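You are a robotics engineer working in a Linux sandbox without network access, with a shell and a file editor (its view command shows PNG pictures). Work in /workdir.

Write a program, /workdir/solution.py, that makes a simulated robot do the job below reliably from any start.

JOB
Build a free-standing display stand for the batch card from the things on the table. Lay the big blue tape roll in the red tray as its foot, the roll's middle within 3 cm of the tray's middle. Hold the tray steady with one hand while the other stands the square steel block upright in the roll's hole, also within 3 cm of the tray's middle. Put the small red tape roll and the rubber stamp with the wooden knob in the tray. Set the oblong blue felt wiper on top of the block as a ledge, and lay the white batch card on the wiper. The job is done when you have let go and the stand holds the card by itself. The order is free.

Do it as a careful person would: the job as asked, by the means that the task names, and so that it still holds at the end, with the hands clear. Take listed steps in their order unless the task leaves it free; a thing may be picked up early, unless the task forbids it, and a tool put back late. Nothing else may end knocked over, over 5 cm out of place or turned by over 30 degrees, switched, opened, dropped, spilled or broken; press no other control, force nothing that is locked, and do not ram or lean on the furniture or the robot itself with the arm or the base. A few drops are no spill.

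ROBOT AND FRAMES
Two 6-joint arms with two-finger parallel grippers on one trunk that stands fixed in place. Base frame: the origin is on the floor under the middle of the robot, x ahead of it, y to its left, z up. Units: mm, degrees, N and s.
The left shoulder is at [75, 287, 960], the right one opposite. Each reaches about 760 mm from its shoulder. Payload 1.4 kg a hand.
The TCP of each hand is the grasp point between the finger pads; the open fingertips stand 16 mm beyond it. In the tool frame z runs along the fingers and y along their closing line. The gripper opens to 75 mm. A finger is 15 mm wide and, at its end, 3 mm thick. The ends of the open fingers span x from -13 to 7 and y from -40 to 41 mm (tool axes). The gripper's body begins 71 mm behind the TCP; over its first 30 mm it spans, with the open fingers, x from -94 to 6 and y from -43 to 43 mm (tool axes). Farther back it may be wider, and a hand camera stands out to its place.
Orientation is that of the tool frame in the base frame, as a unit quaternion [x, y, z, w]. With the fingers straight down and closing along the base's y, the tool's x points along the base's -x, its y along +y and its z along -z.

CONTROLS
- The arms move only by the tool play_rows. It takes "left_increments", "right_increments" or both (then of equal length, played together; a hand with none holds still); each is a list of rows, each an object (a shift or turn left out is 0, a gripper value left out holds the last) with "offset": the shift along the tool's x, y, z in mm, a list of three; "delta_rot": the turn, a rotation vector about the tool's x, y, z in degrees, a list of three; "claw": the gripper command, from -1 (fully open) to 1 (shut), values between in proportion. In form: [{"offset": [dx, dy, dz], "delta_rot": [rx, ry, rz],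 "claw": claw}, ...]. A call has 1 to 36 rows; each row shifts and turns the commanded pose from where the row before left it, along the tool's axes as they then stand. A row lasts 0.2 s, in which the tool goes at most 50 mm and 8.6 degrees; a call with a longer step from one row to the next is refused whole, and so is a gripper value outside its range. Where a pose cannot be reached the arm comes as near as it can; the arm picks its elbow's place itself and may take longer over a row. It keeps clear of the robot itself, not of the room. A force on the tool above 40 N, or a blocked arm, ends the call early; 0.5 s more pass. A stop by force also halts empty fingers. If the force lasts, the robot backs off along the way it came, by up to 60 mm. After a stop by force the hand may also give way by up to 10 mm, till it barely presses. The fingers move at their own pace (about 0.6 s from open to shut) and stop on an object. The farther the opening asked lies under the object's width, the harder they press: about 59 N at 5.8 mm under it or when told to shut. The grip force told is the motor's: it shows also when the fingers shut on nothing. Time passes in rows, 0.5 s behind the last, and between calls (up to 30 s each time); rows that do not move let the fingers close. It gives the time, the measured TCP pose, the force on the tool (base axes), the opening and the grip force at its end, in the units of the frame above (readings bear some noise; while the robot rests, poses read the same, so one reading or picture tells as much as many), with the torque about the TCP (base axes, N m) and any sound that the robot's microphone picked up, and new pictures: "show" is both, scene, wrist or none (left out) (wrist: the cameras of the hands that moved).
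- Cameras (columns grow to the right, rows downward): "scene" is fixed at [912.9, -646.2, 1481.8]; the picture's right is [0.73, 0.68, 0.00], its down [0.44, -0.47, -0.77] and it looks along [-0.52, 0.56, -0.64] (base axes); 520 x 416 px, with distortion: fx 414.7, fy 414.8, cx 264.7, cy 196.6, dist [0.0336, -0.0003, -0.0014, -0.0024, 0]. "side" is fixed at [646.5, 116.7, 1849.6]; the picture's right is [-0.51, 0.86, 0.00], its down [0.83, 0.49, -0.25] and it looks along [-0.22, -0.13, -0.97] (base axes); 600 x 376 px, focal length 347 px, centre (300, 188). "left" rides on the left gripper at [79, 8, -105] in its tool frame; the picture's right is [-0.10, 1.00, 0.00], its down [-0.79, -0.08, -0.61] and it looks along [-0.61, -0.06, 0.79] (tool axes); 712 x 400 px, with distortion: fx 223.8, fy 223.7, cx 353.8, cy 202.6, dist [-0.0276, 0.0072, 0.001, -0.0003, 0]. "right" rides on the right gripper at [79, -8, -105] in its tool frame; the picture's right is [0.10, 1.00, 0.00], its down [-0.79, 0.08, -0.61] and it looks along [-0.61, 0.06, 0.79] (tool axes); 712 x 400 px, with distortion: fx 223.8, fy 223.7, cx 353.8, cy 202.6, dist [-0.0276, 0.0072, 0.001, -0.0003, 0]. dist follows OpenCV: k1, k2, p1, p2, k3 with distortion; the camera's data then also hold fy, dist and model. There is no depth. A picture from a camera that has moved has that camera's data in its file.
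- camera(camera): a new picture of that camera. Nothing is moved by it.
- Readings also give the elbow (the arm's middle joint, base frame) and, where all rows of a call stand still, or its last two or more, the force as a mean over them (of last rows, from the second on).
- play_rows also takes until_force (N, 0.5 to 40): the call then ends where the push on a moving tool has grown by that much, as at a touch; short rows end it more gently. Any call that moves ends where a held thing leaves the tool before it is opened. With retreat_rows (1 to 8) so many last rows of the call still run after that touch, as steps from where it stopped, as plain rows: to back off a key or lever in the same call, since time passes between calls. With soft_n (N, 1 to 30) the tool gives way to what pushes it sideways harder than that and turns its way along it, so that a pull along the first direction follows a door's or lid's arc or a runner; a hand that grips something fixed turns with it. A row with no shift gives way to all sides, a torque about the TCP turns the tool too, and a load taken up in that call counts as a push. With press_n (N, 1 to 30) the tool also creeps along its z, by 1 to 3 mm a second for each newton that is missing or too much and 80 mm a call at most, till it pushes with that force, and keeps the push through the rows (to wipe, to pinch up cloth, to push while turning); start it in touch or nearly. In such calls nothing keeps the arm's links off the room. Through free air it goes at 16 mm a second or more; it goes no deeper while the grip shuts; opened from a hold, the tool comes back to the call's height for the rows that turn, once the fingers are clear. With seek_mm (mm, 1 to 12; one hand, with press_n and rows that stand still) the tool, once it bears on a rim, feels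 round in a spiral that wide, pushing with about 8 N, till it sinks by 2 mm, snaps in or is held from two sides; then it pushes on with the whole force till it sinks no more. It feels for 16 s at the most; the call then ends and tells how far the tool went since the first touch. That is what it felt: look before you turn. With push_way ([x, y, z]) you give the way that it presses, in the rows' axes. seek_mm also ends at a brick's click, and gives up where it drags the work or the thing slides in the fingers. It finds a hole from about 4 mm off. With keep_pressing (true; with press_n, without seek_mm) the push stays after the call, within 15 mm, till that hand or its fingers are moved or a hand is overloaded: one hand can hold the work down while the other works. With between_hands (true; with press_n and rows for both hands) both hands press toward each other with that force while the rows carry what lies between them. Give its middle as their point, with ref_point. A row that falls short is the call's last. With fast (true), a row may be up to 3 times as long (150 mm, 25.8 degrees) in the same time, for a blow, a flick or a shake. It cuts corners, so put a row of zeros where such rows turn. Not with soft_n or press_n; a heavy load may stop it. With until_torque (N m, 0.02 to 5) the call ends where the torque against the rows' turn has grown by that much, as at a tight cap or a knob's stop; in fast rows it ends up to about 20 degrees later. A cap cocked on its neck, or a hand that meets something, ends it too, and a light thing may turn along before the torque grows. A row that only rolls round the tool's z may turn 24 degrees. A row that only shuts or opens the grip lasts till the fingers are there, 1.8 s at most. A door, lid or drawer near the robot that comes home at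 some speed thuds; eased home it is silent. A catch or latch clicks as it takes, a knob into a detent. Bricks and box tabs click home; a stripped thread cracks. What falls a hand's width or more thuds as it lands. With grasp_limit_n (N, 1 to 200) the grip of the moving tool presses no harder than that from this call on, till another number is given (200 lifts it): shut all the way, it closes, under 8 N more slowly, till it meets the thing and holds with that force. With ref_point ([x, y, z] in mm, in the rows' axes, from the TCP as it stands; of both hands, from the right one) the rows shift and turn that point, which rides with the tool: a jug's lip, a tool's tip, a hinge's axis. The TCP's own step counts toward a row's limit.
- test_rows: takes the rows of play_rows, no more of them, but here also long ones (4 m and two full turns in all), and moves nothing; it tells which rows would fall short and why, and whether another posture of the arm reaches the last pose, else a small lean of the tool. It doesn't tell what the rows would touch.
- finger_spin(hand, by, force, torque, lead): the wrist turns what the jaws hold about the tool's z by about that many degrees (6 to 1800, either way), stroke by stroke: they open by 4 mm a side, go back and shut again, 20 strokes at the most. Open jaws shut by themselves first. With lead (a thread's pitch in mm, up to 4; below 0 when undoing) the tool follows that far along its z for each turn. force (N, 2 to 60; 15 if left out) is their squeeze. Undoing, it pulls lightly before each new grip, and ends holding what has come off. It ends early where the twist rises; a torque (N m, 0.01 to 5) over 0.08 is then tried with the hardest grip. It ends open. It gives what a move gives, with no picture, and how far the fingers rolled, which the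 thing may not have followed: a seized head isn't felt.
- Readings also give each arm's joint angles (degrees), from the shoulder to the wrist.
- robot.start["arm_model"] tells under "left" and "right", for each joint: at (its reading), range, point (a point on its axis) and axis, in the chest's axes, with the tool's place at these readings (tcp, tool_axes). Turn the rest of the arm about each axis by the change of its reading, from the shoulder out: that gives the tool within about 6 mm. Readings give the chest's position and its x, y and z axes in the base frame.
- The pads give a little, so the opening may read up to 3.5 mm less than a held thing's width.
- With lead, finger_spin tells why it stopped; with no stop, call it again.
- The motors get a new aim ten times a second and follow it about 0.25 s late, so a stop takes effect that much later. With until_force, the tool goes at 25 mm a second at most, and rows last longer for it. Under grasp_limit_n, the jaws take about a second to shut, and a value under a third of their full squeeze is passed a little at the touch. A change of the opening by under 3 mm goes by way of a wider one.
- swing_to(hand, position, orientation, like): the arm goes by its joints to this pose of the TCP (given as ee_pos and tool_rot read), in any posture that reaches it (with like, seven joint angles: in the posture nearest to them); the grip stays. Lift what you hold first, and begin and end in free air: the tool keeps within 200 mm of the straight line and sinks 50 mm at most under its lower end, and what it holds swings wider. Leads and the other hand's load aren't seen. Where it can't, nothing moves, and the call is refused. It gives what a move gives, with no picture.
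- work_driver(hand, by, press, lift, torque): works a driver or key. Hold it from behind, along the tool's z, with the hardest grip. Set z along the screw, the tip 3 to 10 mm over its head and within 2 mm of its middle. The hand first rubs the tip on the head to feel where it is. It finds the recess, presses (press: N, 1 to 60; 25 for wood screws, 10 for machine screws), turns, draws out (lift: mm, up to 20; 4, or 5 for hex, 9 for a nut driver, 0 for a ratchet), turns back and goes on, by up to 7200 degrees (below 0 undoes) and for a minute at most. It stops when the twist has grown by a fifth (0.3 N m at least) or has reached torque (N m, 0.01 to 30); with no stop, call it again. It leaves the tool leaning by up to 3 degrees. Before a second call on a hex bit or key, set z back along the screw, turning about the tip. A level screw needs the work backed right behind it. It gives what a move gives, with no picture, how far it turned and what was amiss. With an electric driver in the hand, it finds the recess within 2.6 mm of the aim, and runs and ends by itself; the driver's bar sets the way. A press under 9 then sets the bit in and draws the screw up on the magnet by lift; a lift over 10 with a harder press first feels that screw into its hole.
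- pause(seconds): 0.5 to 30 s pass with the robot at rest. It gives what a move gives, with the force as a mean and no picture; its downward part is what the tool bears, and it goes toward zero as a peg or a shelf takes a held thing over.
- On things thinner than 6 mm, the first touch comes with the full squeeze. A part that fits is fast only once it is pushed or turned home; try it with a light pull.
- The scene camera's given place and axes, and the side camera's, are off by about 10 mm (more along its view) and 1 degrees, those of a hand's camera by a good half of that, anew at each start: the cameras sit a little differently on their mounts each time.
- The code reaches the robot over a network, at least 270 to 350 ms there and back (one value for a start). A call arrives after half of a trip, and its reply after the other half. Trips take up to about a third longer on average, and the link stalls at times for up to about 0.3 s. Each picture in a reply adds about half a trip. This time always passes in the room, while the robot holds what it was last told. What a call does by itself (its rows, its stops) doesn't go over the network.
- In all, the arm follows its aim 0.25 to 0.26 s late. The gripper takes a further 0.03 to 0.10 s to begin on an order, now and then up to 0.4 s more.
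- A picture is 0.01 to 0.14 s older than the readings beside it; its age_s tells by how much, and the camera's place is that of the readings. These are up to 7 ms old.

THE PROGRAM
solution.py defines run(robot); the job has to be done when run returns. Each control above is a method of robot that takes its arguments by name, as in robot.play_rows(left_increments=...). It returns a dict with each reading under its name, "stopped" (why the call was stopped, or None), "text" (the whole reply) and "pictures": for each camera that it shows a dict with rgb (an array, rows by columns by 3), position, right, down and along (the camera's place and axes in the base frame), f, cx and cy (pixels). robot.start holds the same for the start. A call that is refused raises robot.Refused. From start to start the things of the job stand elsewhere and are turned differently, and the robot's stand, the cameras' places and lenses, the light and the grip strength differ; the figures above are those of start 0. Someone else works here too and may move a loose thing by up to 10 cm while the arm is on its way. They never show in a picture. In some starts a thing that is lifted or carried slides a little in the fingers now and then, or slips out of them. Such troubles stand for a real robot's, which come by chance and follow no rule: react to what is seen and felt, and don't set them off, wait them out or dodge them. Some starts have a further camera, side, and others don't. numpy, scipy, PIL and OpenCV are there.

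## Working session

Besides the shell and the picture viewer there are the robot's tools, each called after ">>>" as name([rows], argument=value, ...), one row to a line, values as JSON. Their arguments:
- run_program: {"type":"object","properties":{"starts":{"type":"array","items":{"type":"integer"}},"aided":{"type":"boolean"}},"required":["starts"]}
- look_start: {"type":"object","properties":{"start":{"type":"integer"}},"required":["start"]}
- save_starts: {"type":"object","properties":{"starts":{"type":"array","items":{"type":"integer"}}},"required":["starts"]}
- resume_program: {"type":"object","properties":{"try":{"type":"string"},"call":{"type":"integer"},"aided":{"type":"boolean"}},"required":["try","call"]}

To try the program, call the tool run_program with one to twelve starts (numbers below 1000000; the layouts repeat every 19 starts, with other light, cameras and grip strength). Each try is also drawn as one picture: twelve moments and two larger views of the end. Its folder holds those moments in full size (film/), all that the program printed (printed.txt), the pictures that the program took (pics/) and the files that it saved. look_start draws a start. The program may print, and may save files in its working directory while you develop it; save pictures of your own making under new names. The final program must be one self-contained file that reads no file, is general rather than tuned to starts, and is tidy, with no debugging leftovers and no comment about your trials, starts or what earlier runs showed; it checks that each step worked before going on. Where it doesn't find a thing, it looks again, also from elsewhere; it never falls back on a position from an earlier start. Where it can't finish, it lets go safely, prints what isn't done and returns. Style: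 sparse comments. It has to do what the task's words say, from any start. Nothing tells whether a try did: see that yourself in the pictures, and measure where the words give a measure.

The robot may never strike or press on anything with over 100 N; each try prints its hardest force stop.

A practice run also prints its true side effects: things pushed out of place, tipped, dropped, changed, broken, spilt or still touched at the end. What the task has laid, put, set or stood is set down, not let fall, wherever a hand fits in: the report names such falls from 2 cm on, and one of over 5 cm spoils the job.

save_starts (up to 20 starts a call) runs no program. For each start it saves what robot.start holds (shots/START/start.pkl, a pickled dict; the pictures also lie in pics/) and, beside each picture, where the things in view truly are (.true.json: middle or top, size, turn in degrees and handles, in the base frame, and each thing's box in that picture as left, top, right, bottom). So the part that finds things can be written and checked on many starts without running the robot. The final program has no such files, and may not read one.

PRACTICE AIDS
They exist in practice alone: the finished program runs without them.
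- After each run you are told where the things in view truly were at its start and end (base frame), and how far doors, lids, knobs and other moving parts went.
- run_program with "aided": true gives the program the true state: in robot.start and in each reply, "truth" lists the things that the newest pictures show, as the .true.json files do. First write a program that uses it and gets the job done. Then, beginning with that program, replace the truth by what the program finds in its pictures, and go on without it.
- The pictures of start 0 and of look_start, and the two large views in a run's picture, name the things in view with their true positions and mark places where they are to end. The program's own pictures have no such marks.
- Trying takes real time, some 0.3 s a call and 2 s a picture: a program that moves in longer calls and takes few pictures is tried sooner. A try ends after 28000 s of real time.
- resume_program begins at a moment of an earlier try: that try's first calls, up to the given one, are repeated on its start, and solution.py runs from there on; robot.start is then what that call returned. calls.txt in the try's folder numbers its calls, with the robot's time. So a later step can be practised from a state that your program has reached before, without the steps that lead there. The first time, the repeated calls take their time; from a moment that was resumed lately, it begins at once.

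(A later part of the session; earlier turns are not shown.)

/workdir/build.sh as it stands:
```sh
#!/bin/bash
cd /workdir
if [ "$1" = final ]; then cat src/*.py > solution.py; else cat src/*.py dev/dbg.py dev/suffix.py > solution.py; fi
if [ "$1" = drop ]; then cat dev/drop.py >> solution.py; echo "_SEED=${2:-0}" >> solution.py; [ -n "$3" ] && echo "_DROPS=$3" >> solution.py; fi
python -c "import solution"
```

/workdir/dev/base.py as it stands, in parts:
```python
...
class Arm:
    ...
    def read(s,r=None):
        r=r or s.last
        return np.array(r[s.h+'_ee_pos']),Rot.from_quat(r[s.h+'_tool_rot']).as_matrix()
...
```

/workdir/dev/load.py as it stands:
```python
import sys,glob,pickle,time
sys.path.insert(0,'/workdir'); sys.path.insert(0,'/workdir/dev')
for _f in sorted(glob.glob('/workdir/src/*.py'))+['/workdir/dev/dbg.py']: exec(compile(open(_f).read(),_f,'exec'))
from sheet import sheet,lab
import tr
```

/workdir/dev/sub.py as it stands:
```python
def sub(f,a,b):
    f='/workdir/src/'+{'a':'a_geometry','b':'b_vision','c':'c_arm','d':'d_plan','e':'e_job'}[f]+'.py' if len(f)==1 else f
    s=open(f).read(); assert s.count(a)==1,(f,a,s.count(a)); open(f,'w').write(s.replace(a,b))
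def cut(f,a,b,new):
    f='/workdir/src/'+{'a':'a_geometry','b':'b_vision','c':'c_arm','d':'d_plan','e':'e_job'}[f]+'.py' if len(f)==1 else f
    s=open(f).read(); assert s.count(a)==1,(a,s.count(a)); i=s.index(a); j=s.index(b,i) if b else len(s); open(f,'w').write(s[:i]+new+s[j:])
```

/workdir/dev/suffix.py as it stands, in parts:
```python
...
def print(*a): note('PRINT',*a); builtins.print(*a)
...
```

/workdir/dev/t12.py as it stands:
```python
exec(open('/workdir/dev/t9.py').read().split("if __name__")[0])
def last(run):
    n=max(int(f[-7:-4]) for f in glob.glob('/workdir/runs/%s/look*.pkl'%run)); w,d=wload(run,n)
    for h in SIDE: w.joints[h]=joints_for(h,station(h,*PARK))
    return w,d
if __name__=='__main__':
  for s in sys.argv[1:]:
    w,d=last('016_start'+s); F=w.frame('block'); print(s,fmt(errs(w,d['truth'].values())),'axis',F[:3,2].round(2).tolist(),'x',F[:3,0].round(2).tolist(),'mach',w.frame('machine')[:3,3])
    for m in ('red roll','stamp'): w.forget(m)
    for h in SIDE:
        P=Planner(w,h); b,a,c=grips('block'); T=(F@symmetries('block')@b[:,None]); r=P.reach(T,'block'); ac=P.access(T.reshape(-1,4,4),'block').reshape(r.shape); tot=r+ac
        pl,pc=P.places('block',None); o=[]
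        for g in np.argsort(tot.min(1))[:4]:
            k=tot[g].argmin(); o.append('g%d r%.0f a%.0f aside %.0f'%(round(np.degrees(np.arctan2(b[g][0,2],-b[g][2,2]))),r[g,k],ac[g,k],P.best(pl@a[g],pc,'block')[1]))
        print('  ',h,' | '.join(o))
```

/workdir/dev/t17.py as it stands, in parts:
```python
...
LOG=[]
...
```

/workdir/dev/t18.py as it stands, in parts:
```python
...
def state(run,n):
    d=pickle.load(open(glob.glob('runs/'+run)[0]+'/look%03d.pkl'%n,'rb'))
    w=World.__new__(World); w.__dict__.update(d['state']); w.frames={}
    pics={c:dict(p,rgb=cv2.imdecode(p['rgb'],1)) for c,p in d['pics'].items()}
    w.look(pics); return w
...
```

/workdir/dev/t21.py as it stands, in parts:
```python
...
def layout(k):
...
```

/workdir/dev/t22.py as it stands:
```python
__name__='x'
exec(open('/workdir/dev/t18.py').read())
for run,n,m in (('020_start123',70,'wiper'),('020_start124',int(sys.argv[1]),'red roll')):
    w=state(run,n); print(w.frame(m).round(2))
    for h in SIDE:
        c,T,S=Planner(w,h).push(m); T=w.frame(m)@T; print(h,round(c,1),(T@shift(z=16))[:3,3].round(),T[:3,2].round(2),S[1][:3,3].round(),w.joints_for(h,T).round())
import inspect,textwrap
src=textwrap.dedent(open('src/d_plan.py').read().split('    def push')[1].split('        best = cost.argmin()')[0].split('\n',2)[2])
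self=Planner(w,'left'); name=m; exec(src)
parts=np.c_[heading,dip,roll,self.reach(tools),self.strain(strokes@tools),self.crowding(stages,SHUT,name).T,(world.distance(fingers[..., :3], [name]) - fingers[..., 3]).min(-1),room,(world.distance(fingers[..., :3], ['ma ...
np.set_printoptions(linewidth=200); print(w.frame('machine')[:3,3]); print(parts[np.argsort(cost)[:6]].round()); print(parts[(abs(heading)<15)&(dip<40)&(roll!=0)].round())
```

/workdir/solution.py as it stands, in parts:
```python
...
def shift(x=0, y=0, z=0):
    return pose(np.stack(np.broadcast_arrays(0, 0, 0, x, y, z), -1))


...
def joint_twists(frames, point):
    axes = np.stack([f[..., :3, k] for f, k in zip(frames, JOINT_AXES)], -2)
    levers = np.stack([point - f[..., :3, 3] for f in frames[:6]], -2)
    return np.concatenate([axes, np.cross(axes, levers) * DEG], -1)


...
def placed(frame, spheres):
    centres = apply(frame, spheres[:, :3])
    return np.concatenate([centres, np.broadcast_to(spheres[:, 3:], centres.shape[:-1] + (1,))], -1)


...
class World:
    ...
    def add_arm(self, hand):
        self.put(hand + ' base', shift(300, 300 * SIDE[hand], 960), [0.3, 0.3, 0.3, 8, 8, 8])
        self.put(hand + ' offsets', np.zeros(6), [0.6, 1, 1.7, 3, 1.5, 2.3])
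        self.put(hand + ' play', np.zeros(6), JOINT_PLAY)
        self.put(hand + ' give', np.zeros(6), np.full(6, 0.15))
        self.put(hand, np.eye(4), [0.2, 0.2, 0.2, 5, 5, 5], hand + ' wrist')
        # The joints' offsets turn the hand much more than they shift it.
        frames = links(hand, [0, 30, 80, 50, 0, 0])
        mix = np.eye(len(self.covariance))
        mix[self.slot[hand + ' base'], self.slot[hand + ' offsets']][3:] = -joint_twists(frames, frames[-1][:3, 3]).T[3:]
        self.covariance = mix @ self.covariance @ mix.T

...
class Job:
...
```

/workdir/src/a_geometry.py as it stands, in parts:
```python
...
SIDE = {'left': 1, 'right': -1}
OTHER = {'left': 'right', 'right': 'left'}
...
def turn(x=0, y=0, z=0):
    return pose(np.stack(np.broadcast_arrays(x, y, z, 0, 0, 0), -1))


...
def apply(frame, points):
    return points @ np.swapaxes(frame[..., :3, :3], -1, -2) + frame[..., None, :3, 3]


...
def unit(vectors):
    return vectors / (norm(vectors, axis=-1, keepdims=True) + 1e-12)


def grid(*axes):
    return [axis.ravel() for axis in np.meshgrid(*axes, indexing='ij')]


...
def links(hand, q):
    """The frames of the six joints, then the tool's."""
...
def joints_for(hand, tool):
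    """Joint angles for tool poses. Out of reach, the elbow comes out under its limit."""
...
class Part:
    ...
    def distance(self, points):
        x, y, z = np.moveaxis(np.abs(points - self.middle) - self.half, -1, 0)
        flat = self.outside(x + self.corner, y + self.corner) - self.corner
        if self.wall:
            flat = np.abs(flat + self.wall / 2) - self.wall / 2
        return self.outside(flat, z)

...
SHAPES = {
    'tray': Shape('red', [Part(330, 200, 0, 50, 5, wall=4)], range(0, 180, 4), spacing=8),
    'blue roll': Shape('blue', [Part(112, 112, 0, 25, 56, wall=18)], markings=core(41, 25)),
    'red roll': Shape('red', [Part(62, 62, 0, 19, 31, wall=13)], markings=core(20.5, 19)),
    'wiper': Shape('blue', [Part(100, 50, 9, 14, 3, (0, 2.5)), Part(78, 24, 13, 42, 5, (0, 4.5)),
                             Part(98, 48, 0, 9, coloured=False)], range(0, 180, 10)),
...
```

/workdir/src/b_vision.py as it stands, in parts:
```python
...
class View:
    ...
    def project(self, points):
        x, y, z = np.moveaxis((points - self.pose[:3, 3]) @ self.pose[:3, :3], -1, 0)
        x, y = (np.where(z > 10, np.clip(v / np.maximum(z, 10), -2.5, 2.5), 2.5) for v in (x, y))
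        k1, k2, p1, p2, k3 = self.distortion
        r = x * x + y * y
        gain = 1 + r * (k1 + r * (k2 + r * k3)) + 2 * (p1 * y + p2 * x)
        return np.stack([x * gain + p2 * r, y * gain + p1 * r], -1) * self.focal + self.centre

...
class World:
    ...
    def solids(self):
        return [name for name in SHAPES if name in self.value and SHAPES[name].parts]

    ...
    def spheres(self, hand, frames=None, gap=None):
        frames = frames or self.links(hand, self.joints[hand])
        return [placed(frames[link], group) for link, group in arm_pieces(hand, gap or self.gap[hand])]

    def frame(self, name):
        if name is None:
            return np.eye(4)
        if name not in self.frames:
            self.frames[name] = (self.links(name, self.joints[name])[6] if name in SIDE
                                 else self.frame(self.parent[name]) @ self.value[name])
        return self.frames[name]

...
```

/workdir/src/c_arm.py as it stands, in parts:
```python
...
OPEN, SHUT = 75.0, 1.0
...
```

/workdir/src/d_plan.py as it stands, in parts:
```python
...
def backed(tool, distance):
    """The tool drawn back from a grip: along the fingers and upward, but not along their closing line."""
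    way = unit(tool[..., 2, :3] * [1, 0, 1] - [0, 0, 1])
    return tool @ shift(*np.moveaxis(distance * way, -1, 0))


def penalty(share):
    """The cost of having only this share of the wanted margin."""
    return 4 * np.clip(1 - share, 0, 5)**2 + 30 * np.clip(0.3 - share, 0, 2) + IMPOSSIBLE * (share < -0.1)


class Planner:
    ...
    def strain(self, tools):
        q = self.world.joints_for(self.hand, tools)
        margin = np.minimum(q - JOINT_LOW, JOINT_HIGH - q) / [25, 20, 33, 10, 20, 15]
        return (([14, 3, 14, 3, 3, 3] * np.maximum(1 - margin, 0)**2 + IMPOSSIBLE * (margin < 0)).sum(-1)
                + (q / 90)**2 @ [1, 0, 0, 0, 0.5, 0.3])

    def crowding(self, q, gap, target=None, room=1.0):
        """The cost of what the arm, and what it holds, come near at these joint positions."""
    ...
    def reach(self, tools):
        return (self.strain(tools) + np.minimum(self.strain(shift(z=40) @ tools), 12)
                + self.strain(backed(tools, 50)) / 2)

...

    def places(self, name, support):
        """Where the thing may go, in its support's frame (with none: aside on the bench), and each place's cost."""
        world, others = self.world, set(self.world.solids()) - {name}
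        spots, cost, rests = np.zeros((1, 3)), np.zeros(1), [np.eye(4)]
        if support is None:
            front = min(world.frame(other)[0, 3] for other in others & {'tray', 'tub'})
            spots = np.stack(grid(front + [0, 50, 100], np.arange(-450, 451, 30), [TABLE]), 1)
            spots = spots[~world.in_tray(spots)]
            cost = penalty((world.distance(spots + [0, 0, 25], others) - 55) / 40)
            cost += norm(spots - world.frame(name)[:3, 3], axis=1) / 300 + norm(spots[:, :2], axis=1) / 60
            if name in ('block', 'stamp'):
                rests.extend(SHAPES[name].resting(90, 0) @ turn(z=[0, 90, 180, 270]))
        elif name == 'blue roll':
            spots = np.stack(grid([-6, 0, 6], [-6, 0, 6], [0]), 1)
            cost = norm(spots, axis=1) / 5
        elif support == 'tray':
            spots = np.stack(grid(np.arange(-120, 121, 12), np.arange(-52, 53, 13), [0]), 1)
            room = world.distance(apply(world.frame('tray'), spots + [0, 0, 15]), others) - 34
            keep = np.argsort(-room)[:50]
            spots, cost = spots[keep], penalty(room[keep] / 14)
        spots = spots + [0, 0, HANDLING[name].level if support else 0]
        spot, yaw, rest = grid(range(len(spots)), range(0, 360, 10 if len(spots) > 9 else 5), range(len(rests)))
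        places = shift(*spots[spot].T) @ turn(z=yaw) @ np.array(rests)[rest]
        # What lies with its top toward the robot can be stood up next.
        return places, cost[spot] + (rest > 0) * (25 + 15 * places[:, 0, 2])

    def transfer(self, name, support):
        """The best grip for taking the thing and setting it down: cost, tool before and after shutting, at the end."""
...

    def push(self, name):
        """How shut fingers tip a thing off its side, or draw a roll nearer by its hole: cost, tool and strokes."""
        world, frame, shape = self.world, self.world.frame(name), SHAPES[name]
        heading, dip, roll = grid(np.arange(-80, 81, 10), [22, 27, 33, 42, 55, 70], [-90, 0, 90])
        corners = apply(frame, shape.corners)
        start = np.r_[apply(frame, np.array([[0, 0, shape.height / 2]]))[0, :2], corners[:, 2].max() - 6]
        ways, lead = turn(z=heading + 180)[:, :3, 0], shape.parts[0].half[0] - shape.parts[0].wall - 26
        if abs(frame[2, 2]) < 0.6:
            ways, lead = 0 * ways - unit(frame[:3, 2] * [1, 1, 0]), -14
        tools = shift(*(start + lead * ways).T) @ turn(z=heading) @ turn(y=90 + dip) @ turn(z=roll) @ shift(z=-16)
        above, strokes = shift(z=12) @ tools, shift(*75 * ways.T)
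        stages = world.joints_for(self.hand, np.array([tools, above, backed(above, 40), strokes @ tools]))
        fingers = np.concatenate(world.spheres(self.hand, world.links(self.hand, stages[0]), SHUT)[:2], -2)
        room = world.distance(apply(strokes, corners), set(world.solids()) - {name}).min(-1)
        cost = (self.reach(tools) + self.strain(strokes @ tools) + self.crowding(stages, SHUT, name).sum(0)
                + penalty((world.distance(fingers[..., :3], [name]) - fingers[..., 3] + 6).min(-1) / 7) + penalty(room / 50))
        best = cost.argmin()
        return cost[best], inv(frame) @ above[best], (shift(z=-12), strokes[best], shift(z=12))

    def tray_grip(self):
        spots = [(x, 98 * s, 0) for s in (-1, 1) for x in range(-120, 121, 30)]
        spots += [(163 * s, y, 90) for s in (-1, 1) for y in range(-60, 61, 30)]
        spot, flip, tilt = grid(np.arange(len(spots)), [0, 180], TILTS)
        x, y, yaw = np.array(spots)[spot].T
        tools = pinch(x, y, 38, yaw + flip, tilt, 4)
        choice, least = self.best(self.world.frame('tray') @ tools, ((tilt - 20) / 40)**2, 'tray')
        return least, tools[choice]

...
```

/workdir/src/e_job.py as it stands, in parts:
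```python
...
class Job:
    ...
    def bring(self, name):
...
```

```bash
cd /workdir; ./build.sh; cat >> solution.py <<'EOF'
_jinit=Job.__init__
def _ji(s,r):
    _jinit(s,r); s.world.last['wiper']=shift(557,-355,800)
Job.__init__=_ji
EOF
grep -n "PRINT\|FIND red" runs/025_start123/log.txt | cut -c1-200 | head; grep -n "PRINT" runs/020_start123/log.txt | head -5; grep -n "PRINT\|>> transfer\|FIND block" runs/026_start163/log.txt | cut -c1-200
```

```text
6:FIND red roll new [(0.01, [516, 75, 784], 0), (-0.02, [515, 75, 784], 0), (-0.03, [670, 70, 784], 0), (-0.03, [585, -65, 784], 0)] 0.1s
35:FIND red roll new [(-0.06, [510, -209, 784], 0), (-0.09, [515, -150, 784], 0), (-0.14, [529, 76, 784], 0), (-0.14, [529, 76, 784], 0)] 0.8s
52:FIND red roll new [(0.01, [509, -203, 784], 0), (-0.15, [530, 74, 784], 0), (-0.18, [530, 74, 784], 0), (-0.21, [509, -203, 784], 0)] 1.1s
65:PRINT Trouble: not found: red roll, wiper
96:FIND red roll new [(-0.13, [514, -199, 784], 0), (-0.15, [525, 75, 784], 0), (-0.16, [515, -145, 784], 0), (-0.16, [514, -135, 784], 0)] 1.0s
113:FIND red roll new [(-0.14, [525, 75, 784], 0), (-0.17, [514, -135, 784], 0), (-0.17, [515, -145, 784], 0), (-0.18, [525, 75, 784], 0)] 1.1s
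126:PRINT Trouble: not found: red roll, wiper
157:FIND red roll new [(-0.26, [521, -204, 784], 0), (-0.27, [530, 80, 784], 0), (-0.31, [530, 78, 784], 0), (-0.36, [521, -204, 784], 0)] 1.0s
174:FIND red roll new [(-0.21, [520, -204, 784], 0), (-0.29, [530, 80, 784], 0), (-0.33, [530, 78, 784], 0), (-0.35, [520, -204, 784], 0)] 1.3s
193:PRINT Trouble: not in place: red roll, wiper, card
285:PRINT DROP wiper [ 510. -248.  887.]
288:PRINT Trouble: let fall on purpose
335:PRINT There is no way to take the wiper.
342:PRINT Trouble: not in place: wiper, card
386:PRINT There is no way to take the wiper.
40:FIND block new [(0.39, [696, 196, 780], 0), (0.32, [696, 196, 780], 0), (0.09, [672, 168, 780], 0), (-0.07, [728, 223, 780], 0)] 9.7s
43:>> transfer ['blue roll', 'tray']
92:>> transfer ['block', 'blue roll']
150:PRINT Trouble: the block has left the fingers
195:FIND block new [(0.75, [687, 197, 780], 4), (0.75, [691, 196, 780], 0), (0.71, [692, 195, 780], 0), (0.68, [692, 195, 779], 1)] 69.0s
200:>> transfer ['block', 'blue roll']
297:>> transfer ['red roll', 'tray']
349:>> transfer ['stamp', 'tray']
394:>> transfer ['wiper', 'block']
440:>> transfer ['card', 'wiper']
496:PRINT The stand holds the card.
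```

>>> resume_program(try="020_start123", call=167, aided=true)

```text
start 123: the program ran to its end; ended at 1129 s after 253 calls; force stops 0; side effects: none; picture: runs/028_start123/film.png
truly, at the start (base frame, mm): masking tape middle [611.0, -321.0, 792.0], turned -21.0 degrees; reject tray middle [604.0, -62.0, 805.0], turned 87.0 degrees; height gauge block middle [555.0, 315.0, 825.0], turned 112.0 degrees; insulating tape middle [690.0, 389.0, 789.0], turned -119.0 degrees; rubber stamp middle [453.0, -511.0, 819.0], turned -82.0 degrees; felt wiper middle [441.0, -320.0, 801.0], turned -145.0 degrees; batch card middle [460.0, 240.0, 811.0], turned -90.0 degrees; thermal paste tub middle [460.0, 240.0, 795.0], turned -90.0 degrees; main switch middle [475.0, -757.0, 852.0], turned to 0.0 degrees (shut -90.0, open 0.0); feed start button middle [450.0, -830.0, 847.0], slid to -0.0 (shut 0.0, open 5.0)
truly, at the end (base frame, mm): masking tape middle [605.0, -59.0, 796.0], turned -14.0 degrees; reject tray middle [605.0, -61.0, 805.0], turned 87.0 degrees; height gauge block middle [603.0, -57.0, 829.0], turned 66.0 degrees; insulating tape middle [588.0, 49.0, 793.0], turned -115.0 degrees; rubber stamp middle [560.0, -168.0, 823.0], turned -34.0 degrees; felt wiper middle [604.0, -57.0, 896.0], turned -151.0 degrees; batch card middle [603.0, -57.0, 918.0], turned -72.0 degrees; thermal paste tub middle [460.0, 240.0, 795.0], turned -90.0 degrees; busbar middle [575.0, 613.0, 787.0], turned -87.0 degrees; main switch middle [475.0, -757.0, 852.0], turned to 0.0 degrees (shut -90.0, open 0.0)
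truly, parts that move: main switch turns from -90 (shut) to 0 (open) degrees: 0 at the start, 0 to 0 on the way, 0 at the end; feed start button slides from 0 (shut) to 5 (open) mm: -0 at the start, -0 to -0 on the way, -0 at the end; pusher back button slides from 0 (shut) to 5 (open) mm: -0 at the start, -0 to -0 on the way, -0 at the end; stack press button slides from 0 (shut) to 5 (open) mm: -0 at the start, -0 to -0 on the way, -0 at the end; cell call button slides from 0 (shut) to 5 (open) mm: -0 at the start, -0 to -0 on the way, -0 at the end; clamp switch turns from -45 (shut) to 45 (open) degrees: -45 at the start, -45 to -45 on the way, -45 at the end; feed speed switch turns from -45 (shut) to 45 (open) degrees: -45 at the start, -45 to -45 on the way, -45 at the end; middle cupboard right door turns from 0 (shut) to 110 (open) degrees: 0 at the start, 0 to 0 on the way, 0 at the end
Trouble: not found: red roll
Trouble: not found: red roll
Trouble: the wiper had to be pushed
Trouble: the wiper had to be pushed
Trouble: stopped in row 14 (right hand): the held thing left the tool; the commanded pose is now the measured one
Trouble: not in place: red roll
Trouble: not in place: red roll
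Not done: red roll
```

```bash
cd /workdir; grep -n "PRINT\|FIND wiper\|>> nudge" runs/028_start123/log.txt | cut -c1-200; awk '/>> nudge/{f=1} /PRINT/{f=0} f' runs/028_start123/log.txt | cut -c1-190 | grep -v ">> free"
```

```text
7:FIND wiper new [(0.29, [565, -347, 802], 24), (0.27, [565, -346, 802], 24), (0.23, [580, -319, 833], 92), (0.22, [558, -368, 805], 91)] 15.7s
36:FIND wiper new [(0.68, [551, -372, 808], 107), (0.43, [550, -371, 810], 107), (-0.05, [565, -75, 784], 0), (-0.07, [543, -328, 811], 88)] 83.2s
53:PRINT Trouble: not found: red roll
85:FIND wiper was 1.59 [] 0.1s
102:PRINT Trouble: not found: red roll
134:FIND wiper was 1.38 [] 0.1s
155:>> nudge ['wiper']
178:PRINT Trouble: the wiper had to be pushed
211:FIND wiper new [(1.09, [550, -432, 806], 104), (0.99, [550, -432, 807], 106), (0.77, [549, -432, 806], 103), (0.05, [562, -397, 800], 18)] 93.9s
232:>> nudge ['wiper']
261:PRINT Trouble: the wiper had to be pushed
294:FIND wiper new [(2.06, [548, -466, 780], 1), (2.06, [548, -467, 779], 1), (2.05, [548, -466, 780], 0), (2.04, [548, -466, 780], 1)] 23.8s
342:PRINT Trouble: stopped in row 14 (right hand): the held thing left the tool; the commanded pose is now the measured one
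377:FIND wiper new [(2.29, [506, -439, 780], 3), (2.23, [506, -439, 780], 2), (2.22, [506, -439, 780], 2), (2.22, [506, -439, 780], 2)] 25.0s
498:PRINT Trouble: not in place: red roll
552:PRINT Trouble: not in place: red roll
557:PRINT Not done: red roll
>> nudge ['wiper']
>> approach ['right', 'wiper', 1.0]
#64 t578.9 right 18 pos [ 549 -330  917] q [-4 42 61 57 -1  4] lag [-0.2  1.  -2.   0.8 -0.1 -0.2] mm [-3.9  2.2 -1.3] F [-5  0  0] gap 0.0 36.5
  L29 ri:tray 0.63/447/3 ri:blue  0.80/391/0 ri:wiper 0.58/310/0 ri:stamp 0.80/385/1 ri:machi 0.77/43/0 ri:block 0.75/182/0
     err blue (-14,-4,0|0) tray(-14,-4,-0|-1) block(-13,-3,0|-1) stamp(-15,-4,-0|-3) wiper(-17,-5,1|0) card(-12,-1,-0|-0) tub(-12,-1,0|0)
#66 t581.9 right 7 pos [ 560 -331  882] q [-3 46 63 51 -1  4] lag [ 0.1  0.3 -0.3  0.3 -0.3  0.2] mm [-0.  -0.   0.7] F [ 0 -1  2] gap 0.0 36.4
  L30 ri:tray 0.70/438/1 ri:blue  0.75/279/0 ri:wiper 0.57/351/0 ri:stamp 0.77/424/0 ri:machi 0.93/46/1 ri:block 0.77/88/0
     err blue (-14,-4,0|0) tray(-14,-4,-0|-1) block(-13,-3,0|-1) stamp(-16,-4,-0|-2) wiper(-17,-5,1|0) card(-12,-1,-0|-0) tub(-12,-1,0|0)
  .. close_in [-0.6 -0.8 -0.4 -0.5 -0.3  0.2] 0.2s
#68 t584.8 right 7 pos [ 564 -331  849] q [-3 48 66 46 -2  4] lag [-0.1  0.4 -0.8  0.4  0.   0. ] mm [-1.3  0.5 -0.4] F [1 0 1] gap 0.0 36.4
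  L31 ri:tray 0.71/454/0 ri:blue  0.55/213/0 ri:wiper 0.54/316/0 ri:stamp 0.73/378/0 ri:machi 0.96/49/1
     err blue (-14,-4,0|0) tray(-14,-3,-0|-1) block(-13,-3,0|-1) stamp(-16,-4,-0|-2) wiper(-17,-5,1|0) card(-12,-1,-0|-0) tub(-12,-1,0|0)
  .. close_in [ 0.8  0.8 -0.2 -0.2 -0.  -0.1] 0.2s
#70 t587.5 right 6 pos [ 563 -330  836] q [-3 49 68 44 -2  4] lag [-0.1  0.3 -0.8  0.3  0.   0. ] mm [-2.2  0.7 -1.2] F [-3  0  1] gap 0.0 36.0
#71 t592.4 right 20 pos [ 561 -403  836] q [-12  51  64  45   1  -4] lag [-0.3  0.4 -1.1  0.4  0.2 -0.3] mm [-2.3  2.8 -1.6] F [-5  2  0] gap 0.0 36.2
#72 t594.4 right 6 pos [ 560 -405  846] q [-12  51  62  48   1  -4] lag [-0.1 -0.1 -0.4 -0.2  0.   0.2] mm [-2.9  1.3 -3.2] F [ 0  0 -2] gap 0.0 36.5
>> let_go ['right']
#73 t595.9 right 3 pos [ 560 -405  846] q [-12  51  62  48   1  -4] lag [-0.1 -0.1 -0.4 -0.2  0.   0.2] mm [-2.9  1.3 -3.2] F [ 0  0 -3] gap 0.0 36.3
#74 t599.2 right 12 pos [ 549 -403  910] q [-12  46  56  58   1  -4] lag [ 0.   0.1 -0.8  0.2  0.   0.2] mm [-2.4  0.1 -3.3] F [ 0  1 -2] gap 0.0 36.4
>> nudge ['wiper']
>> approach ['right', 'wiper', 1.0]
#97 t696.0 right 18 pos [ 521 -381  899] q [ -7  15 124 -14  -9   5] lag [-0.1  0.4 -0.6 -0.5 -0.3  0.1] mm [-4.2  2.  -2.5] F [0 0 2] gap 0.0 39.3
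  L41 ri:tray 0.77/311/2 ri:wiper 0.70/286/6 ri:machi 0.95/38/3
     err blue (-14,-3,0|0) tray(-14,-4,-0|-1) block(-13,-3,0|-1) stamp(-15,-4,-0|-2) wiper(-18,-6,0|-1) card(-13,-1,-0|-0) tub(-13,-1,0|0)
#99 t698.9 right 7 pos [ 541 -382  867] q [ -6  24 122 -21 -13   4] lag [ 0.   0.5 -1.1  0.4 -0.1  0.2] mm [-4.6  0.4 -2.1] F [-4 -1  1] gap 0.0 39.6
  L42 ri:tray 0.87/293/2 ri:wiper 0.82/385/1 ri:machi 0.83/39/2
     err blue (-14,-3,0|0) tray(-13,-4,-0|-1) block(-13,-3,0|-1) stamp(-15,-4,-0|-2) wiper(-18,-5,0|-1) card(-13,-1,-0|-0) tub(-13,-1,0|0)
#101 t701.2 right 4 pos [ 545 -382  870] q [ -6  24 120 -21 -13   4] lag [-0.   0.  -0.1  0.3 -0.   0.1] mm [0.3 0.4 0.4] F [-3  0  1] gap 0.0 39.3
  L43 ri:tray 0.83/278/1 ri:wiper 0.80/370/2 ri:machi 0.85/40/0
     err blue (-14,-3,0|0) tray(-13,-4,-0|-1) block(-13,-3,0|-1) stamp(-15,-4,-0|-2) wiper(-19,-5,0|-1) card(-13,-1,-0|-0) tub(-13,-1,0|0)
  .. close_in [-0.2 -0.3  0.5 -0.4 -0.3  0.4] 0.2s
#103 t704.2 right 7 pos [ 557 -387  840] q [ -6  30 118 -24 -13   4] lag [ 0.   0.  -0.3 -0.   0.1  0. ] mm [-1.8 -0.3 -1.3] F [-4  1  1] gap 0.0 38.9
  L44 ri:tray 0.89/271/2 ri:wiper 0.82/388/0
     err blue (-14,-4,0|0) tray(-13,-4,-0|-1) block(-13,-3,0|-1) stamp(-15,-4,-0|-2) wiper(-19,-5,0|-1) card(-13,-1,-0|-0) tub(-13,-1,0|0)
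#105 t706.4 right 4 pos [ 559 -389  842] q [ -6  30 118 -25 -13   4] lag [-0.   0.1 -0.2  0.3 -0.1 -0.2] mm [0.2 0.6 0.8] F [-3  0  2] gap 0.0 38.8
  L45 ri:tray 0.92/264/0 ri:wiper 0.84/398/0
     err blue (-14,-4,0|0) tray(-13,-4,-0|-1) block(-13,-3,0|-1) stamp(-15,-4,-0|-2) wiper(-19,-5,0|-1) card(-12,-1,-0|-0) tub(-13,-1,0|0)
  .. close_in [-1.7  0.9 -0.8 -0.1 -0.3  0.3] 0.2s
#107 t709.0 right 6 pos [ 559 -389  832] q [ -6  32 118 -27 -13   4] lag [ 0.   0.2  0.2 -0.6  0.1 -0.1] mm [-0.1 -0.4  1.4] F [2 0 1] gap 0.0 39.2
#108 t713.9 right 20 pos [ 552 -464  830] q [-17  34 116 -27  -4  -2] lag [-0.   0.3 -0.3 -0.   0.2  0. ] mm [-1.4  0.1  0.4] F [-3  1  2] gap 0.0 39.0
#109 t715.9 right 6 pos [ 553 -465  844] q [-17  32 116 -25  -4  -3] lag [ 0.1  0.2  0.1 -0.4 -0.   0.3] mm [-0.4 -0.8  1.4] F [ 2  0 -2] gap 0.0 39.7
>> let_go ['right']
#110 t717.4 right 3 pos [ 553 -465  844] q [-17  32 116 -25  -4  -3] lag [ 0.1  0.2  0.1 -0.4 -0.   0.3] mm [-0.4 -0.8  1.4] F [ 1  0 -2] gap 0.0 39.5
#111 t720.6 right 12 pos [ 524 -450  901] q [-16  18 120 -16  -5  -2] lag [-0.1  0.4 -0.1 -0.3  0.1 -0.1] mm [-0.9  1.   1.5] F [ 3 -1 -1] gap 0.0 39.5
```

View /workdir/runs/028_start123/film.png

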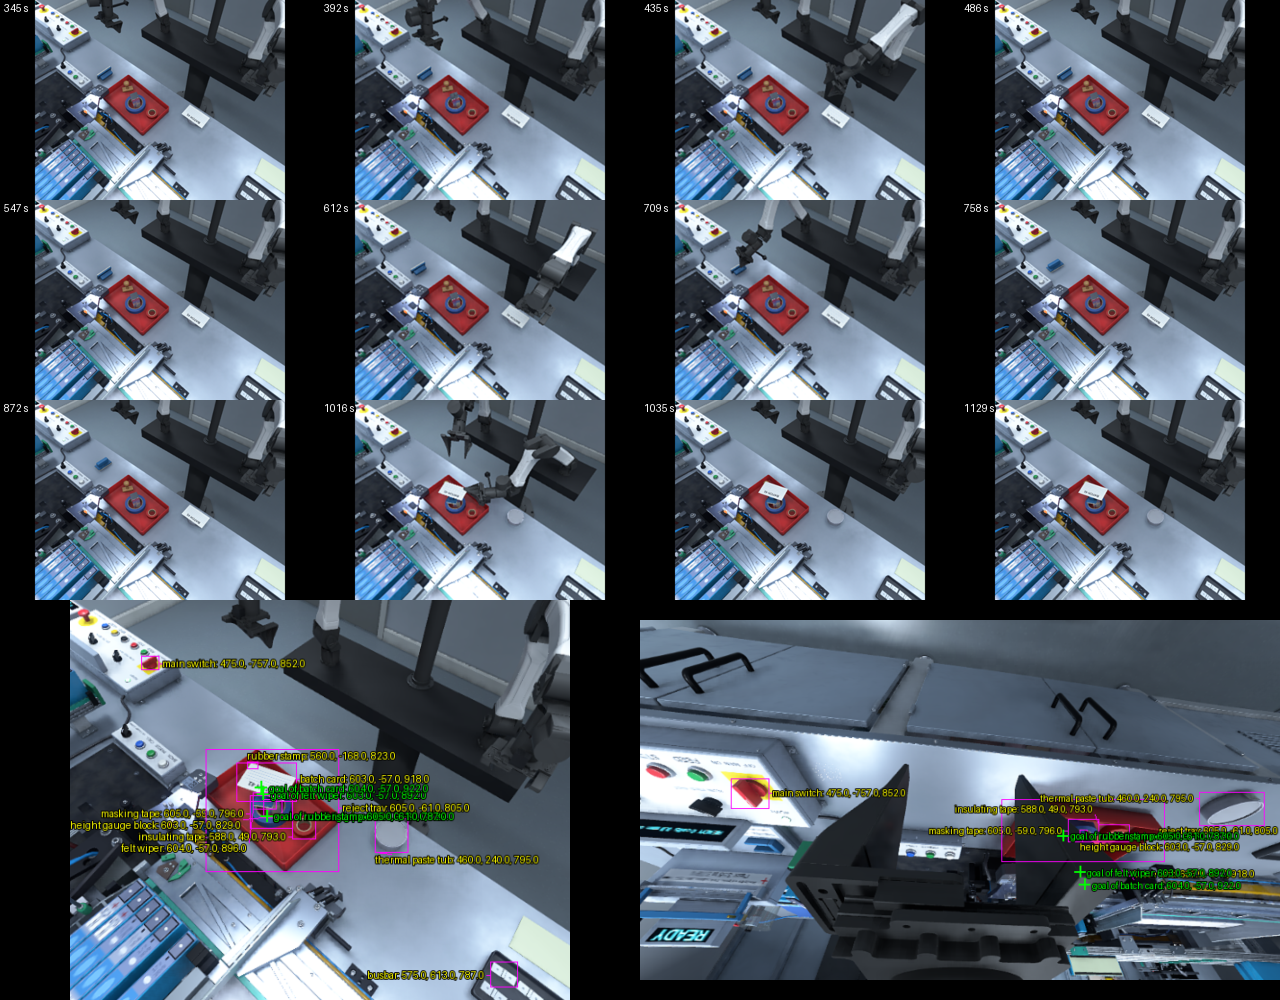

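```bash
cd /workdir; export OMP_NUM_THREADS=1 OPENBLAS_NUM_THREADS=1; ./build.sh; cat > /tmp/t.py <<'EOF'
__name__='x'
exec(open('/workdir/dev/t18.py').read())
import pickle,glob
outs=[]
for run in ('028_start123','027_start124'):
    f=sorted(glob.glob('/workdir/runs/%s/L*_scene.jpg'%run))[2]; n=int(f.split('/L')[1][:3])
    w=state(run,n); d=pickle.load(open('/workdir/runs/%s/look%03d.pkl'%(run,n),'rb'))
    p=d['pics']['scene']; p=dict(p,rgb=cv2.imdecode(p['rgb'],1)); v=View('scene',p); v.pose=w.frame('scene camera')
    im=np.ascontiguousarray(p['rgb'][...,::-1])
    for x,c in((-330,(0,255,0)),(-360,(0,255,255))):
        for px in v.project(apply(w.frame('machine'),np.linspace([x,-200,0],[x,1100,0],30))): cv2.circle(im,tuple(px.round().astype(int).tolist()),1,c,-1)
    outs.append(im)
cv2.imwrite('v/a.png',np.hstack(outs))
EOF
python /tmp/t.py
```

```text
(no output)
```

View /workdir/v/a.png

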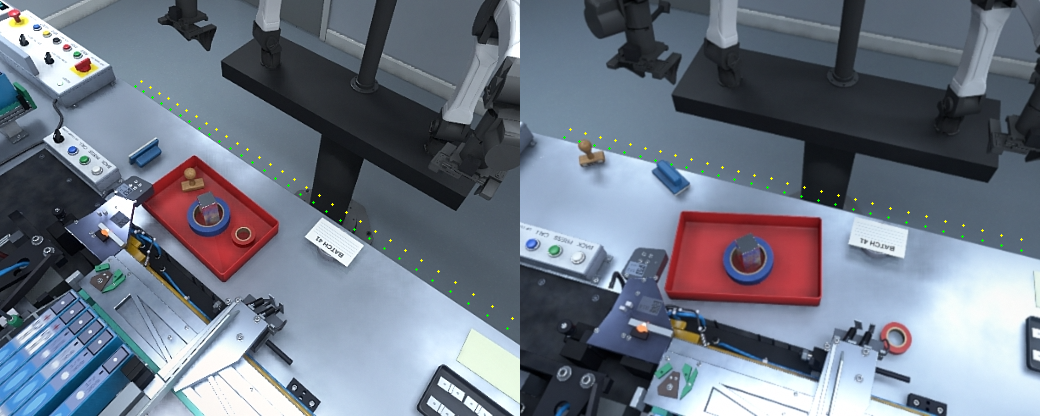

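```bash
cd /workdir; export OMP_NUM_THREADS=1 OPENBLAS_NUM_THREADS=1; cat > /tmp/e.py <<'EOF'
exec(open('dev/sub.py').read())
cut('d', "    def push(self, name):", "    def tray_grip(self):", '''    def push(self, name):
        """How shut fingers tip a thing off its side, or draw it nearer (a roll by its hole): cost, tool and strokes."""
        world, frame, shape = self.world, self.world.frame(name), SHAPES[name]
        heading, dip, roll = grid(np.arange(-80, 81, 10), [22, 27, 33, 42, 55, 70], [-90, 0, 90])
        corners, part = apply(frame, shape.corners), shape.parts[0]
        start = np.r_[(frame @ shift(z=shape.height / 2))[:2, 3], corners[:, 2].max() - 6]
        ways, lead = turn(z=heading + 180)[:, :3, 0], part.half[0] - part.wall - 26 if part.wall else -30
        if abs(frame[2, 2]) < 0.6:
            ways[:], lead = -unit(frame[:3, 2] * [1, 1, 0]), -14
        tools = shift(*(start + lead * ways).T) @ turn(z=heading) @ turn(y=90 + dip) @ turn(z=roll) @ shift(z=-16)
        above, strokes = shift(z=12) @ tools, shift(*75 * ways.T)
        stages = world.joints_for(self.hand, np.array([tools, above, backed(above, 40), strokes @ tools]))
        fingers = np.concatenate(world.spheres(self.hand, world.links(self.hand, stages[0]), SHUT)[:2], -2)
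        ends = apply(strokes, corners)
        room = np.minimum(world.distance(ends, set(world.solids()) - {name}), ends[..., 0] - self.front() + 70)
        cost = (self.reach(tools) + self.strain(strokes @ tools) + self.crowding(stages, SHUT, name).sum(0)
                + penalty((world.distance(fingers[..., :3], [name]) - fingers[..., 3] + 6).min(-1) / 7)
                + penalty(room.min(-1) / 50))
        best = cost.argmin()
        return cost[best], inv(frame) @ above[best], (shift(z=-12), strokes[best], shift(z=12))

''')
sub('d','''            front = min(world.frame(other)[0, 3] for other in others & {'tray', 'tub'})
            spots = np.stack(grid(front + [0, 50, 100],''','''            spots = np.stack(grid(self.front() + [0, 50, 100],''')
sub('d','''    def places(self, name, support):''','''    def front(self):
        """The least x at which the bench is known to bear a thing."""
        return min(self.world.frame(name)[0, 3] for name in ('tray', 'tub') if name in self.world.value)

    def places(self, name, support):''')
EOF
python /tmp/e.py; ./build.sh; python dev/t22.py 95 2>&1 | grep "^left\|^right"; (timeout 250 python dev/t21.py 188 189 2>&1 | tail -5) ; (timeout 300 python dev/t17.py stamp 0 24 2>&1 | tail -12)
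```

```text
left 319.7 [ 558. -341.  837.] [ 0.2 -0.7 -0.7] [ -2. -75.   0.] [-49.  83.  13.  39. -15.  16.]
right 0.0 [ 558. -341.  837.] [ 0.3 -0.1 -0.9] [ -2. -75.   0.] [-4. 49. 64. 47. -1.  4.]
left 9.0 [681. 212. 805.] [ 0.9  0.  -0.4] [-75.   0.   0.] [ -6.  55. 104. -48.   6. -91.]
right 157.5 [680. 216. 805.] [ 0.8  0.5 -0.4] [-65. -38.   0.] [ 48.  95.  14.  -3. -17. -80.]
188 FAIL blu>tra r0 blo>Non l11 blo>blu l104 red>tra l1 sta>tra r1 blo>Non l10 blo>blu l104 tray [612. -92.] 128 rel [-98. 393.] block [596. 162.] 1 rel [-114.  647.]
 12 ok   stamp [ 480. -442.] R443 rel [-280.   43.] sta>Non r42 sta>tra r2 near wipe31
 13 FAIL stamp [ 395. -146.] R368 rel [-315.  239.] sta>tra l100 near tray3 wipe14
 14 ok   stamp [ 618. -205.] R566 rel [-142.  180.] sta>tra r19 near tray19
 15 ok   stamp [ 488. -209.] R437 rel [-172.  176.] sta>tra r5 near tray30
 16 ok   stamp [ 525. -192.] R476 rel [-235.  193.] sta>Non r33 sta>tra r16 near wipe29
 17 ok   stamp [ 590. -478.] R558 rel [-120.    7.] sta>tra r5 near 
 18 ok   stamp [ 568. -254.] R509 rel [-192.  181.] sta>Non r39 sta>tra r2 near wipe8
 19 ok   stamp [ 509. -239.] R453 rel [-201.  146.] sta>tra r12 near wipe32
 20 ok   stamp [ 548. -337.] R489 rel [-212.   48.] sta>tra r5 near wipe8
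 21 ok   stamp [ 539. -121.] R511 rel [-171.  264.] sta>Non r34 sta>tra r7 near tray24 wipe31
 22 ok   stamp [ 491. -413.] R446 rel [-169.   72.] sta>tra r5 near wipe24
 23 ok   stamp [ 411. -132.] R389 rel [-249.  253.] sta>tra r4 near 
```

```bash
cd /workdir; cat dev/t13.py; cat dev/t17.py
```

```text
exec(open('/workdir/dev/t12.py').read().split("if __name__=='__main__':\n  for")[0])
def fake(J,m,sup):
    t=time.time(); w=J.world; c,h,b,a,p=J.plan(m,sup)
    if c>=IMPOSSIBLE: print('   no way',m,sup); return False
    w.put(m,inv(a),np.zeros(6),h); F=w.frame(sup)@Planner(w,h).place(m,sup); w.lay(m,F,1); J.dropped.discard(m)
    print('  ',m,sup,h,'%.1f'%c,F[:3,3].round(),F[:3,2].round(1),'%.0fs'%(time.time()-t)); return True
Job.transfer=fake
for s in sys.argv[1:]:
    w,d=last(s); print(s)
    for m in ('red roll','stamp'): w.forget(m)
    J=Job.__new__(Job); J.world=w; J.dropped={'block'}
    for m in STEPS[:2]:
        if not J.in_place(m): J.bring(m)
__name__='x'
exec(open('/workdir/dev/t2.py').read())
LOG=[]
def fake(J,m,sup):
    w=J.world; c,h,b,a,p=J.plan(m,sup); LOG.append('%s>%s %s%.0f'%(m[:3],str(sup)[:3],h[0],c))
    if c>=IMPOSSIBLE: return False
    w.put(m,inv(a),np.zeros(6),h)
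    try: F=w.frame(sup)@Planner(w,h).place(m,sup)
    except Trouble: LOG.append('NOPLACE'); raise
    w.lay(m,F,1); J.dropped.discard(m); return True
Job.transfer=fake
def free(w,m,F,gap):
    P=apply(F,SHAPES[m].spheres[:,:3]); return w.distance(P,set(w.solids())-{m}).min()>gap and P[:,0].min()>w.frame('tub')[0,3]-85
def work(k):
    rng=np.random.default_rng(k); w,J=tw(k%19); J.dropped=set(); LOG.clear()
    if sys.argv[1]=='stamp':
        for m in STEPS[:3]: fake(J,m,HANDLING[m].support)
        LOG.clear(); m='stamp'; a,b=w.frame(m)[:3,3],w.frame('tray')[:3,3]+[-40,-60,0]
        while 1:
            p=a+(b-a)*rng.uniform()+np.r_[rng.normal(size=2)*25,0]; F=shift(*p)@turn(z=rng.uniform(0,360))@SHAPES[m].resting(90,4*w.in_tray(p[None])[0])
            if free(w,m,F,2): break
        w.lay(m,F,1,True); J.dropped={m}; todo=[m]
    else:
        M=sys.argv[1].split(','); m=M[k//19%len(M)]
        while 1:
            t=rng.uniform(0,7); F=shift(*rng.uniform(55,100)*np.array([np.cos(t),np.sin(t),0]))@w.frame(m)@turn(z=rng.uniform(-20,20))
            if free(w,m,F,8): break
        w.lay(m,F,1); todo=[m]
        for n in STEPS[:min(2,STEPS.index(m))]: w.lay(n,w.frame('tray')@shift(z=4),1)
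    try:
        for n in todo:
            if HANDLING[n].support not in J.unfinished(): J.bring(n)
    except Trouble: pass
    return '%3d %s %s %s %s'%(k,'ok  ' if all(J.in_place(n) for n in todo) else 'FAIL',m,F[:2,3].round(),'R%d rel %s '%(norm(F[:2,3]-[60,300*np.sign(F[1,3])]),(F-w.frame('machine'))[:2,3].round())+' '.join(LOG)+' near '+' '.join('%s%d'%(n[:4],d) for n in w.solids() if n!=m for d in [w.distance(apply(F,SHAPES[m].spheres[:,:3]),[n]).min()] if d<45))
import multiprocessing as mp
work.__module__='__main__'
for r in mp.Pool(2).imap(work,range(int(sys.argv[2]),int(sys.argv[3]))): print(r,flush=True)
```

```bash
cd /workdir; export OMP_NUM_THREADS=1 OPENBLAS_NUM_THREADS=1; cat dev/t21.py; sed -n 1,40p dev/t2.py; grep -n symmetries dev/*.py | cut -c1-150
```

```text
__name__='x'
exec(open('/workdir/dev/t17.py').read().split('def work')[0])
REL={m:[] for m in ('tray',)+STEPS[:5]}
for s in range(19):
    w,_=tw(s)
    for m in REL: REL[m].append((w.frame(m)-w.frame('tub'))[:3,3])
def layout(k):
    rng=np.random.default_rng(k); w,J=tw(k%19); J.dropped=set(); LOG.clear()
    for m in REL: w.forget(m)
    for m in REL:
        while 1:
            F=shift(*w.frame('tub')[:3,3]+REL[m][rng.integers(19)]+np.r_[rng.normal(size=2)*10,0])@turn(z=rng.uniform(0,360))
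            if free(w,m,F,5) and (m=='tray' or not w.in_tray(F[None,:3,3]).any()) and w.distance(F[None,:3,3]+[0,0,30],['card']).min()>30: break
        w.lay(m,F,1)
    return w,J
def work(k):
    w,J=layout(k); F={m:w.frame(m) for m in REL}
    try:
        for n in STEPS*2:
            u=J.unfinished()
            if n in u and HANDLING[n].support not in u: J.bring(n)
    except Trouble: pass
    u=J.unfinished()
    return '%3d %s %s'%(k,'FAIL' if u else 'ok  ',' '.join(LOG))+''.join(' %s %s %d rel %s'%(m,F[m][:2,3].round(),np.degrees(np.arctan2(F[m][1,0],F[m][0,0])),(F[m]-w.frame('machine'))[:2,3].round()) for m in (['tray']+u[:1] if u else []) if m in F)
if len(sys.argv)>2 and sys.argv[0].endswith('t21.py'):
    import multiprocessing as mp
    work.__module__='__main__'
    for r in mp.Pool(2).imap(work,range(int(sys.argv[1]),int(sys.argv[2]))): print(r,flush=True)
exec(open('/workdir/dev/load.py').read())
def tw(s):
    st=tr.start(s); w=World(st)
    for t in tr.truth(s).values():
        m=NAMES.get(t['name'])
        if m: w.put(m,shift(*t['centre'][:2],t['foot_top_z'][0])@turn(z=t['yaw']),np.zeros(6))
    w.put('machine',shift(*w.frame('tub')[:3,3]+[250,-675,0]),np.zeros(6))
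    for h in SIDE: w.joints[h]=joints_for(h,station(h,*PARK))
    J=Job.__new__(Job); J.world=w; return w,J
tilt=lambda T:np.degrees(np.arccos(-T[2,2]))
if __name__=='__main__':
  for s in map(int,sys.argv[1:]):
    w,J=tw(s); o=[]; t0=time.time()
    for m in STEPS:
        sup=HANDLING[m].support; c,h,b,a,p=J.plan(m,sup); T=w.frame(m)@b
        o_=OTHER[h]; w.joints[o_]=joints_for(o_,station(o_,*PARK)) if p is None else w.joints_for(o_,w.frame('tray')@p if m=='block' else p)
        Planner(w,h).route(joints_for(h,station(h,*PARK)),backed(T,70),HANDLING[m].opening)
        w.put(m,inv(a),np.zeros(6),h); P=Planner(w,h); F=w.frame(sup)@P.place(m,sup)
        q0=w.joints_for(h,shift(z=35)@T); r=np.vstack([q0,P.route(q0,shift(z=48)@F@a,None)]); path=np.vstack([np.linspace(r[k],r[k+1],10) for k in range(3)])
        o.append('%s %s %4.1f t%2.0f j%3.0f h%3.0f'%(m[:3],h[0],c,tilt(T),min(w.joints_for(h,T)[2],w.joints_for(h,F@a)[2]),(w.links(h,path)[6]@inv(a))[:,2,3].max()-780))
        w.put(m,F,np.zeros(6))
    print('%2d'%s,' | '.join(o),'%.0fs'%(time.time()-t0))
dev/t12.py:11:        P=Planner(w,h); b,a,c=grips('block'); T=(F@symmetries('block')@b[:,None]); r=P.reach(T,'block'); ac=P.access(T.reshape(-1,4,4),'
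```

```bash
cd /workdir; export OMP_NUM_THREADS=1 OPENBLAS_NUM_THREADS=1; cat > /tmp/t.py <<'EOF'
import sys
exec(open('/workdir/dev/t21.py').read())
w,J=layout(188)
J.bring('blue roll'); J.transfer('block',None); print(LOG)
for m in w.solids(): print(m,w.frame(m)[:3,3].round())
for h in SIDE:
    c,b,a,e=Planner(w,h).transfer('block','blue roll'); print(h,c,tilt(e),w.joints_for(h,e).round(), Planner(w,OTHER[h]).tray_grip()[0])
EOF
python /tmp/t.py; timeout 400 python dev/t13.py 016_start60 2>&1 | tail
```

```text
['blu>tra r0', 'blo>Non l11']
tray [612. -92. 780.]
blue roll [612. -92. 784.]
red roll [664. 247. 780.]
wiper [ 429. -339.  780.]
stamp [ 550. -529.  780.]
machine [ 710. -485.  780.]
card [460. 190. 810.]
block [460. 360. 780.]
tub [460. 190. 780.]
left 3.8203118306800454 54.99999999999998 [-36.  64.  50.  11.   4.  -3.] 0.40836567229724474
right 100 80.00000000000001 [  38.   82.   45.   26.  -79. -117.] 0.5501091290669112
016_start60
   block None right 31.5 [ 492. -240.  800.] [-1.  0.  0.] 2s
   blue roll tray right 0.5 [452. -51. 784.] [0. 0. 1.] 0s
   block blue roll right 6.7 [452. -51. 784.] [0. 0. 1.] 1s
```

```bash
cd /workdir; rm -rf old/src_v9; cp -r src old/src_v9; ./build.sh final; python -m pyflakes solution.py 2>&1 | head; wc solution.py; awk 'length>120' solution.py | wc -l; awk 'length>124' solution.py; grep -n "#" solution.py; grep -n "open(\|print(\|truth\|pickle" solution.py; python - <<'EOF'
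import ast,re
s=open('/workdir/solution.py').read(); t=ast.parse(s)
names=[n.name for n in ast.walk(t) if isinstance(n,(ast.FunctionDef,ast.ClassDef))]+[x.id for n in t.body if isinstance(n,ast.Assign) for tg in n.targets for x in ast.walk(tg) if isinstance(x,ast.Name)]
print([n for n in names if len(re.findall(r'\b'+n+r'\b',s))<2])
EOF
```

```text
python3.13: No module named pyflakes
 1407  8280 69024 solution.py
4
        self.weakest = eigvalsh(weighted * good @ self.normals + 0.9 * np.eye(2), weighted @ self.normals + 2 * np.eye(2))[0]
20:# Poses are 4 x 4 matrices, or stacks of them.
66:# The robot.
164:# The things.
274:    # The machine on the bench is placed by its green button.
288:# Pictures.
451:                # Blur and glare may swell or shrink the whole outline.
459:        # The quality of the edges that run in the least supported direction.
464:# What is known of the room.
502:        # The joints' offsets turn the hand much more than they shift it.
754:# Moving an arm.
840:            # Rows count an arm that hangs far under its command as blocked; short swings do not.
884:# Choosing grips, places and ways.
1031:        # What lies with its top toward the robot can be stood up next.
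1050:        # Only the stamp's knob is round, so its turn in the hand matters.
1116:# The job.
1301:            print(f'There is no way to take the {name}.')
1399:                print('The stand holds the card.')
1402:                print('Trouble:', trouble)
1403:        print('Not done:', ', '.join(self.unfinished() or ['card']))
[]
```

```bash
cd /workdir; awk 'length>120{print FILENAME": "$0}' src/*.py
```

```text
src/b_vision.py:         self.weakest = eigvalsh(weighted * good @ self.normals + 0.9 * np.eye(2), weighted @ self.normals + 2 * np.eye(2))[0]
src/b_vision.py:         mix[self.slot[hand + ' base'], self.slot[hand + ' offsets']][3:] = -joint_twists(frames, frames[-1][:3, 3]).T[3:]
src/b_vision.py:         twist = solve(sum((fit.information for fit in good), inv(spread)), sum((fit.evidence for fit in good), np.zeros(6)))
src/d_plan.py:         checks += [(placed(shift(z=12 * (room == 1)) @ frames[6] @ world.value[name], SHAPES[name].spheres), names, 10, 0)
```

```bash
cd /workdir; cat > /tmp/e.py <<'EOF'
exec(open('dev/sub.py').read())
sub('b','''+ 0.9 * np.eye(2), weighted @ self.normals''','''+ 0.9 * np.eye(2),
                                weighted @ self.normals''')
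sub('b','''        mix = np.eye(len(self.covariance))
        mix[self.slot[hand + ' base'], self.slot[hand + ' offsets']][3:] = -joint_twists(frames, frames[-1][:3, 3]).T[3:]
''','''        twists, mix = joint_twists(frames, frames[-1][:3, 3]), np.eye(len(self.covariance))
        mix[self.slot[hand + ' base'], self.slot[hand + ' offsets']][3:] = -twists.T[3:]
''')
sub('b','''inv(spread)), sum((fit.evidence''','''inv(spread)),
                      sum((fit.evidence''')
sub('d','''        checks += [(placed(shift(z=12 * (room == 1)) @ frames[6] @ world.value[name], SHAPES[name].spheres), names, 10, 0)
                   for name in self.held]
''','''        for name in self.held:
            carried = shift(z=12 * (room == 1)) @ frames[6] @ world.value[name]
            checks.append((placed(carried, SHAPES[name].spheres), names, 10, 0))
''')
EOF
python /tmp/e.py; ./build.sh final; awk 'length>120' solution.py | wc -l; rm -rf old/src_v9; cp -r src old/src_v9; md5sum solution.py
```

```text
0
90acbe3b8bd778817d45b40df13a8e5b  solution.py
```

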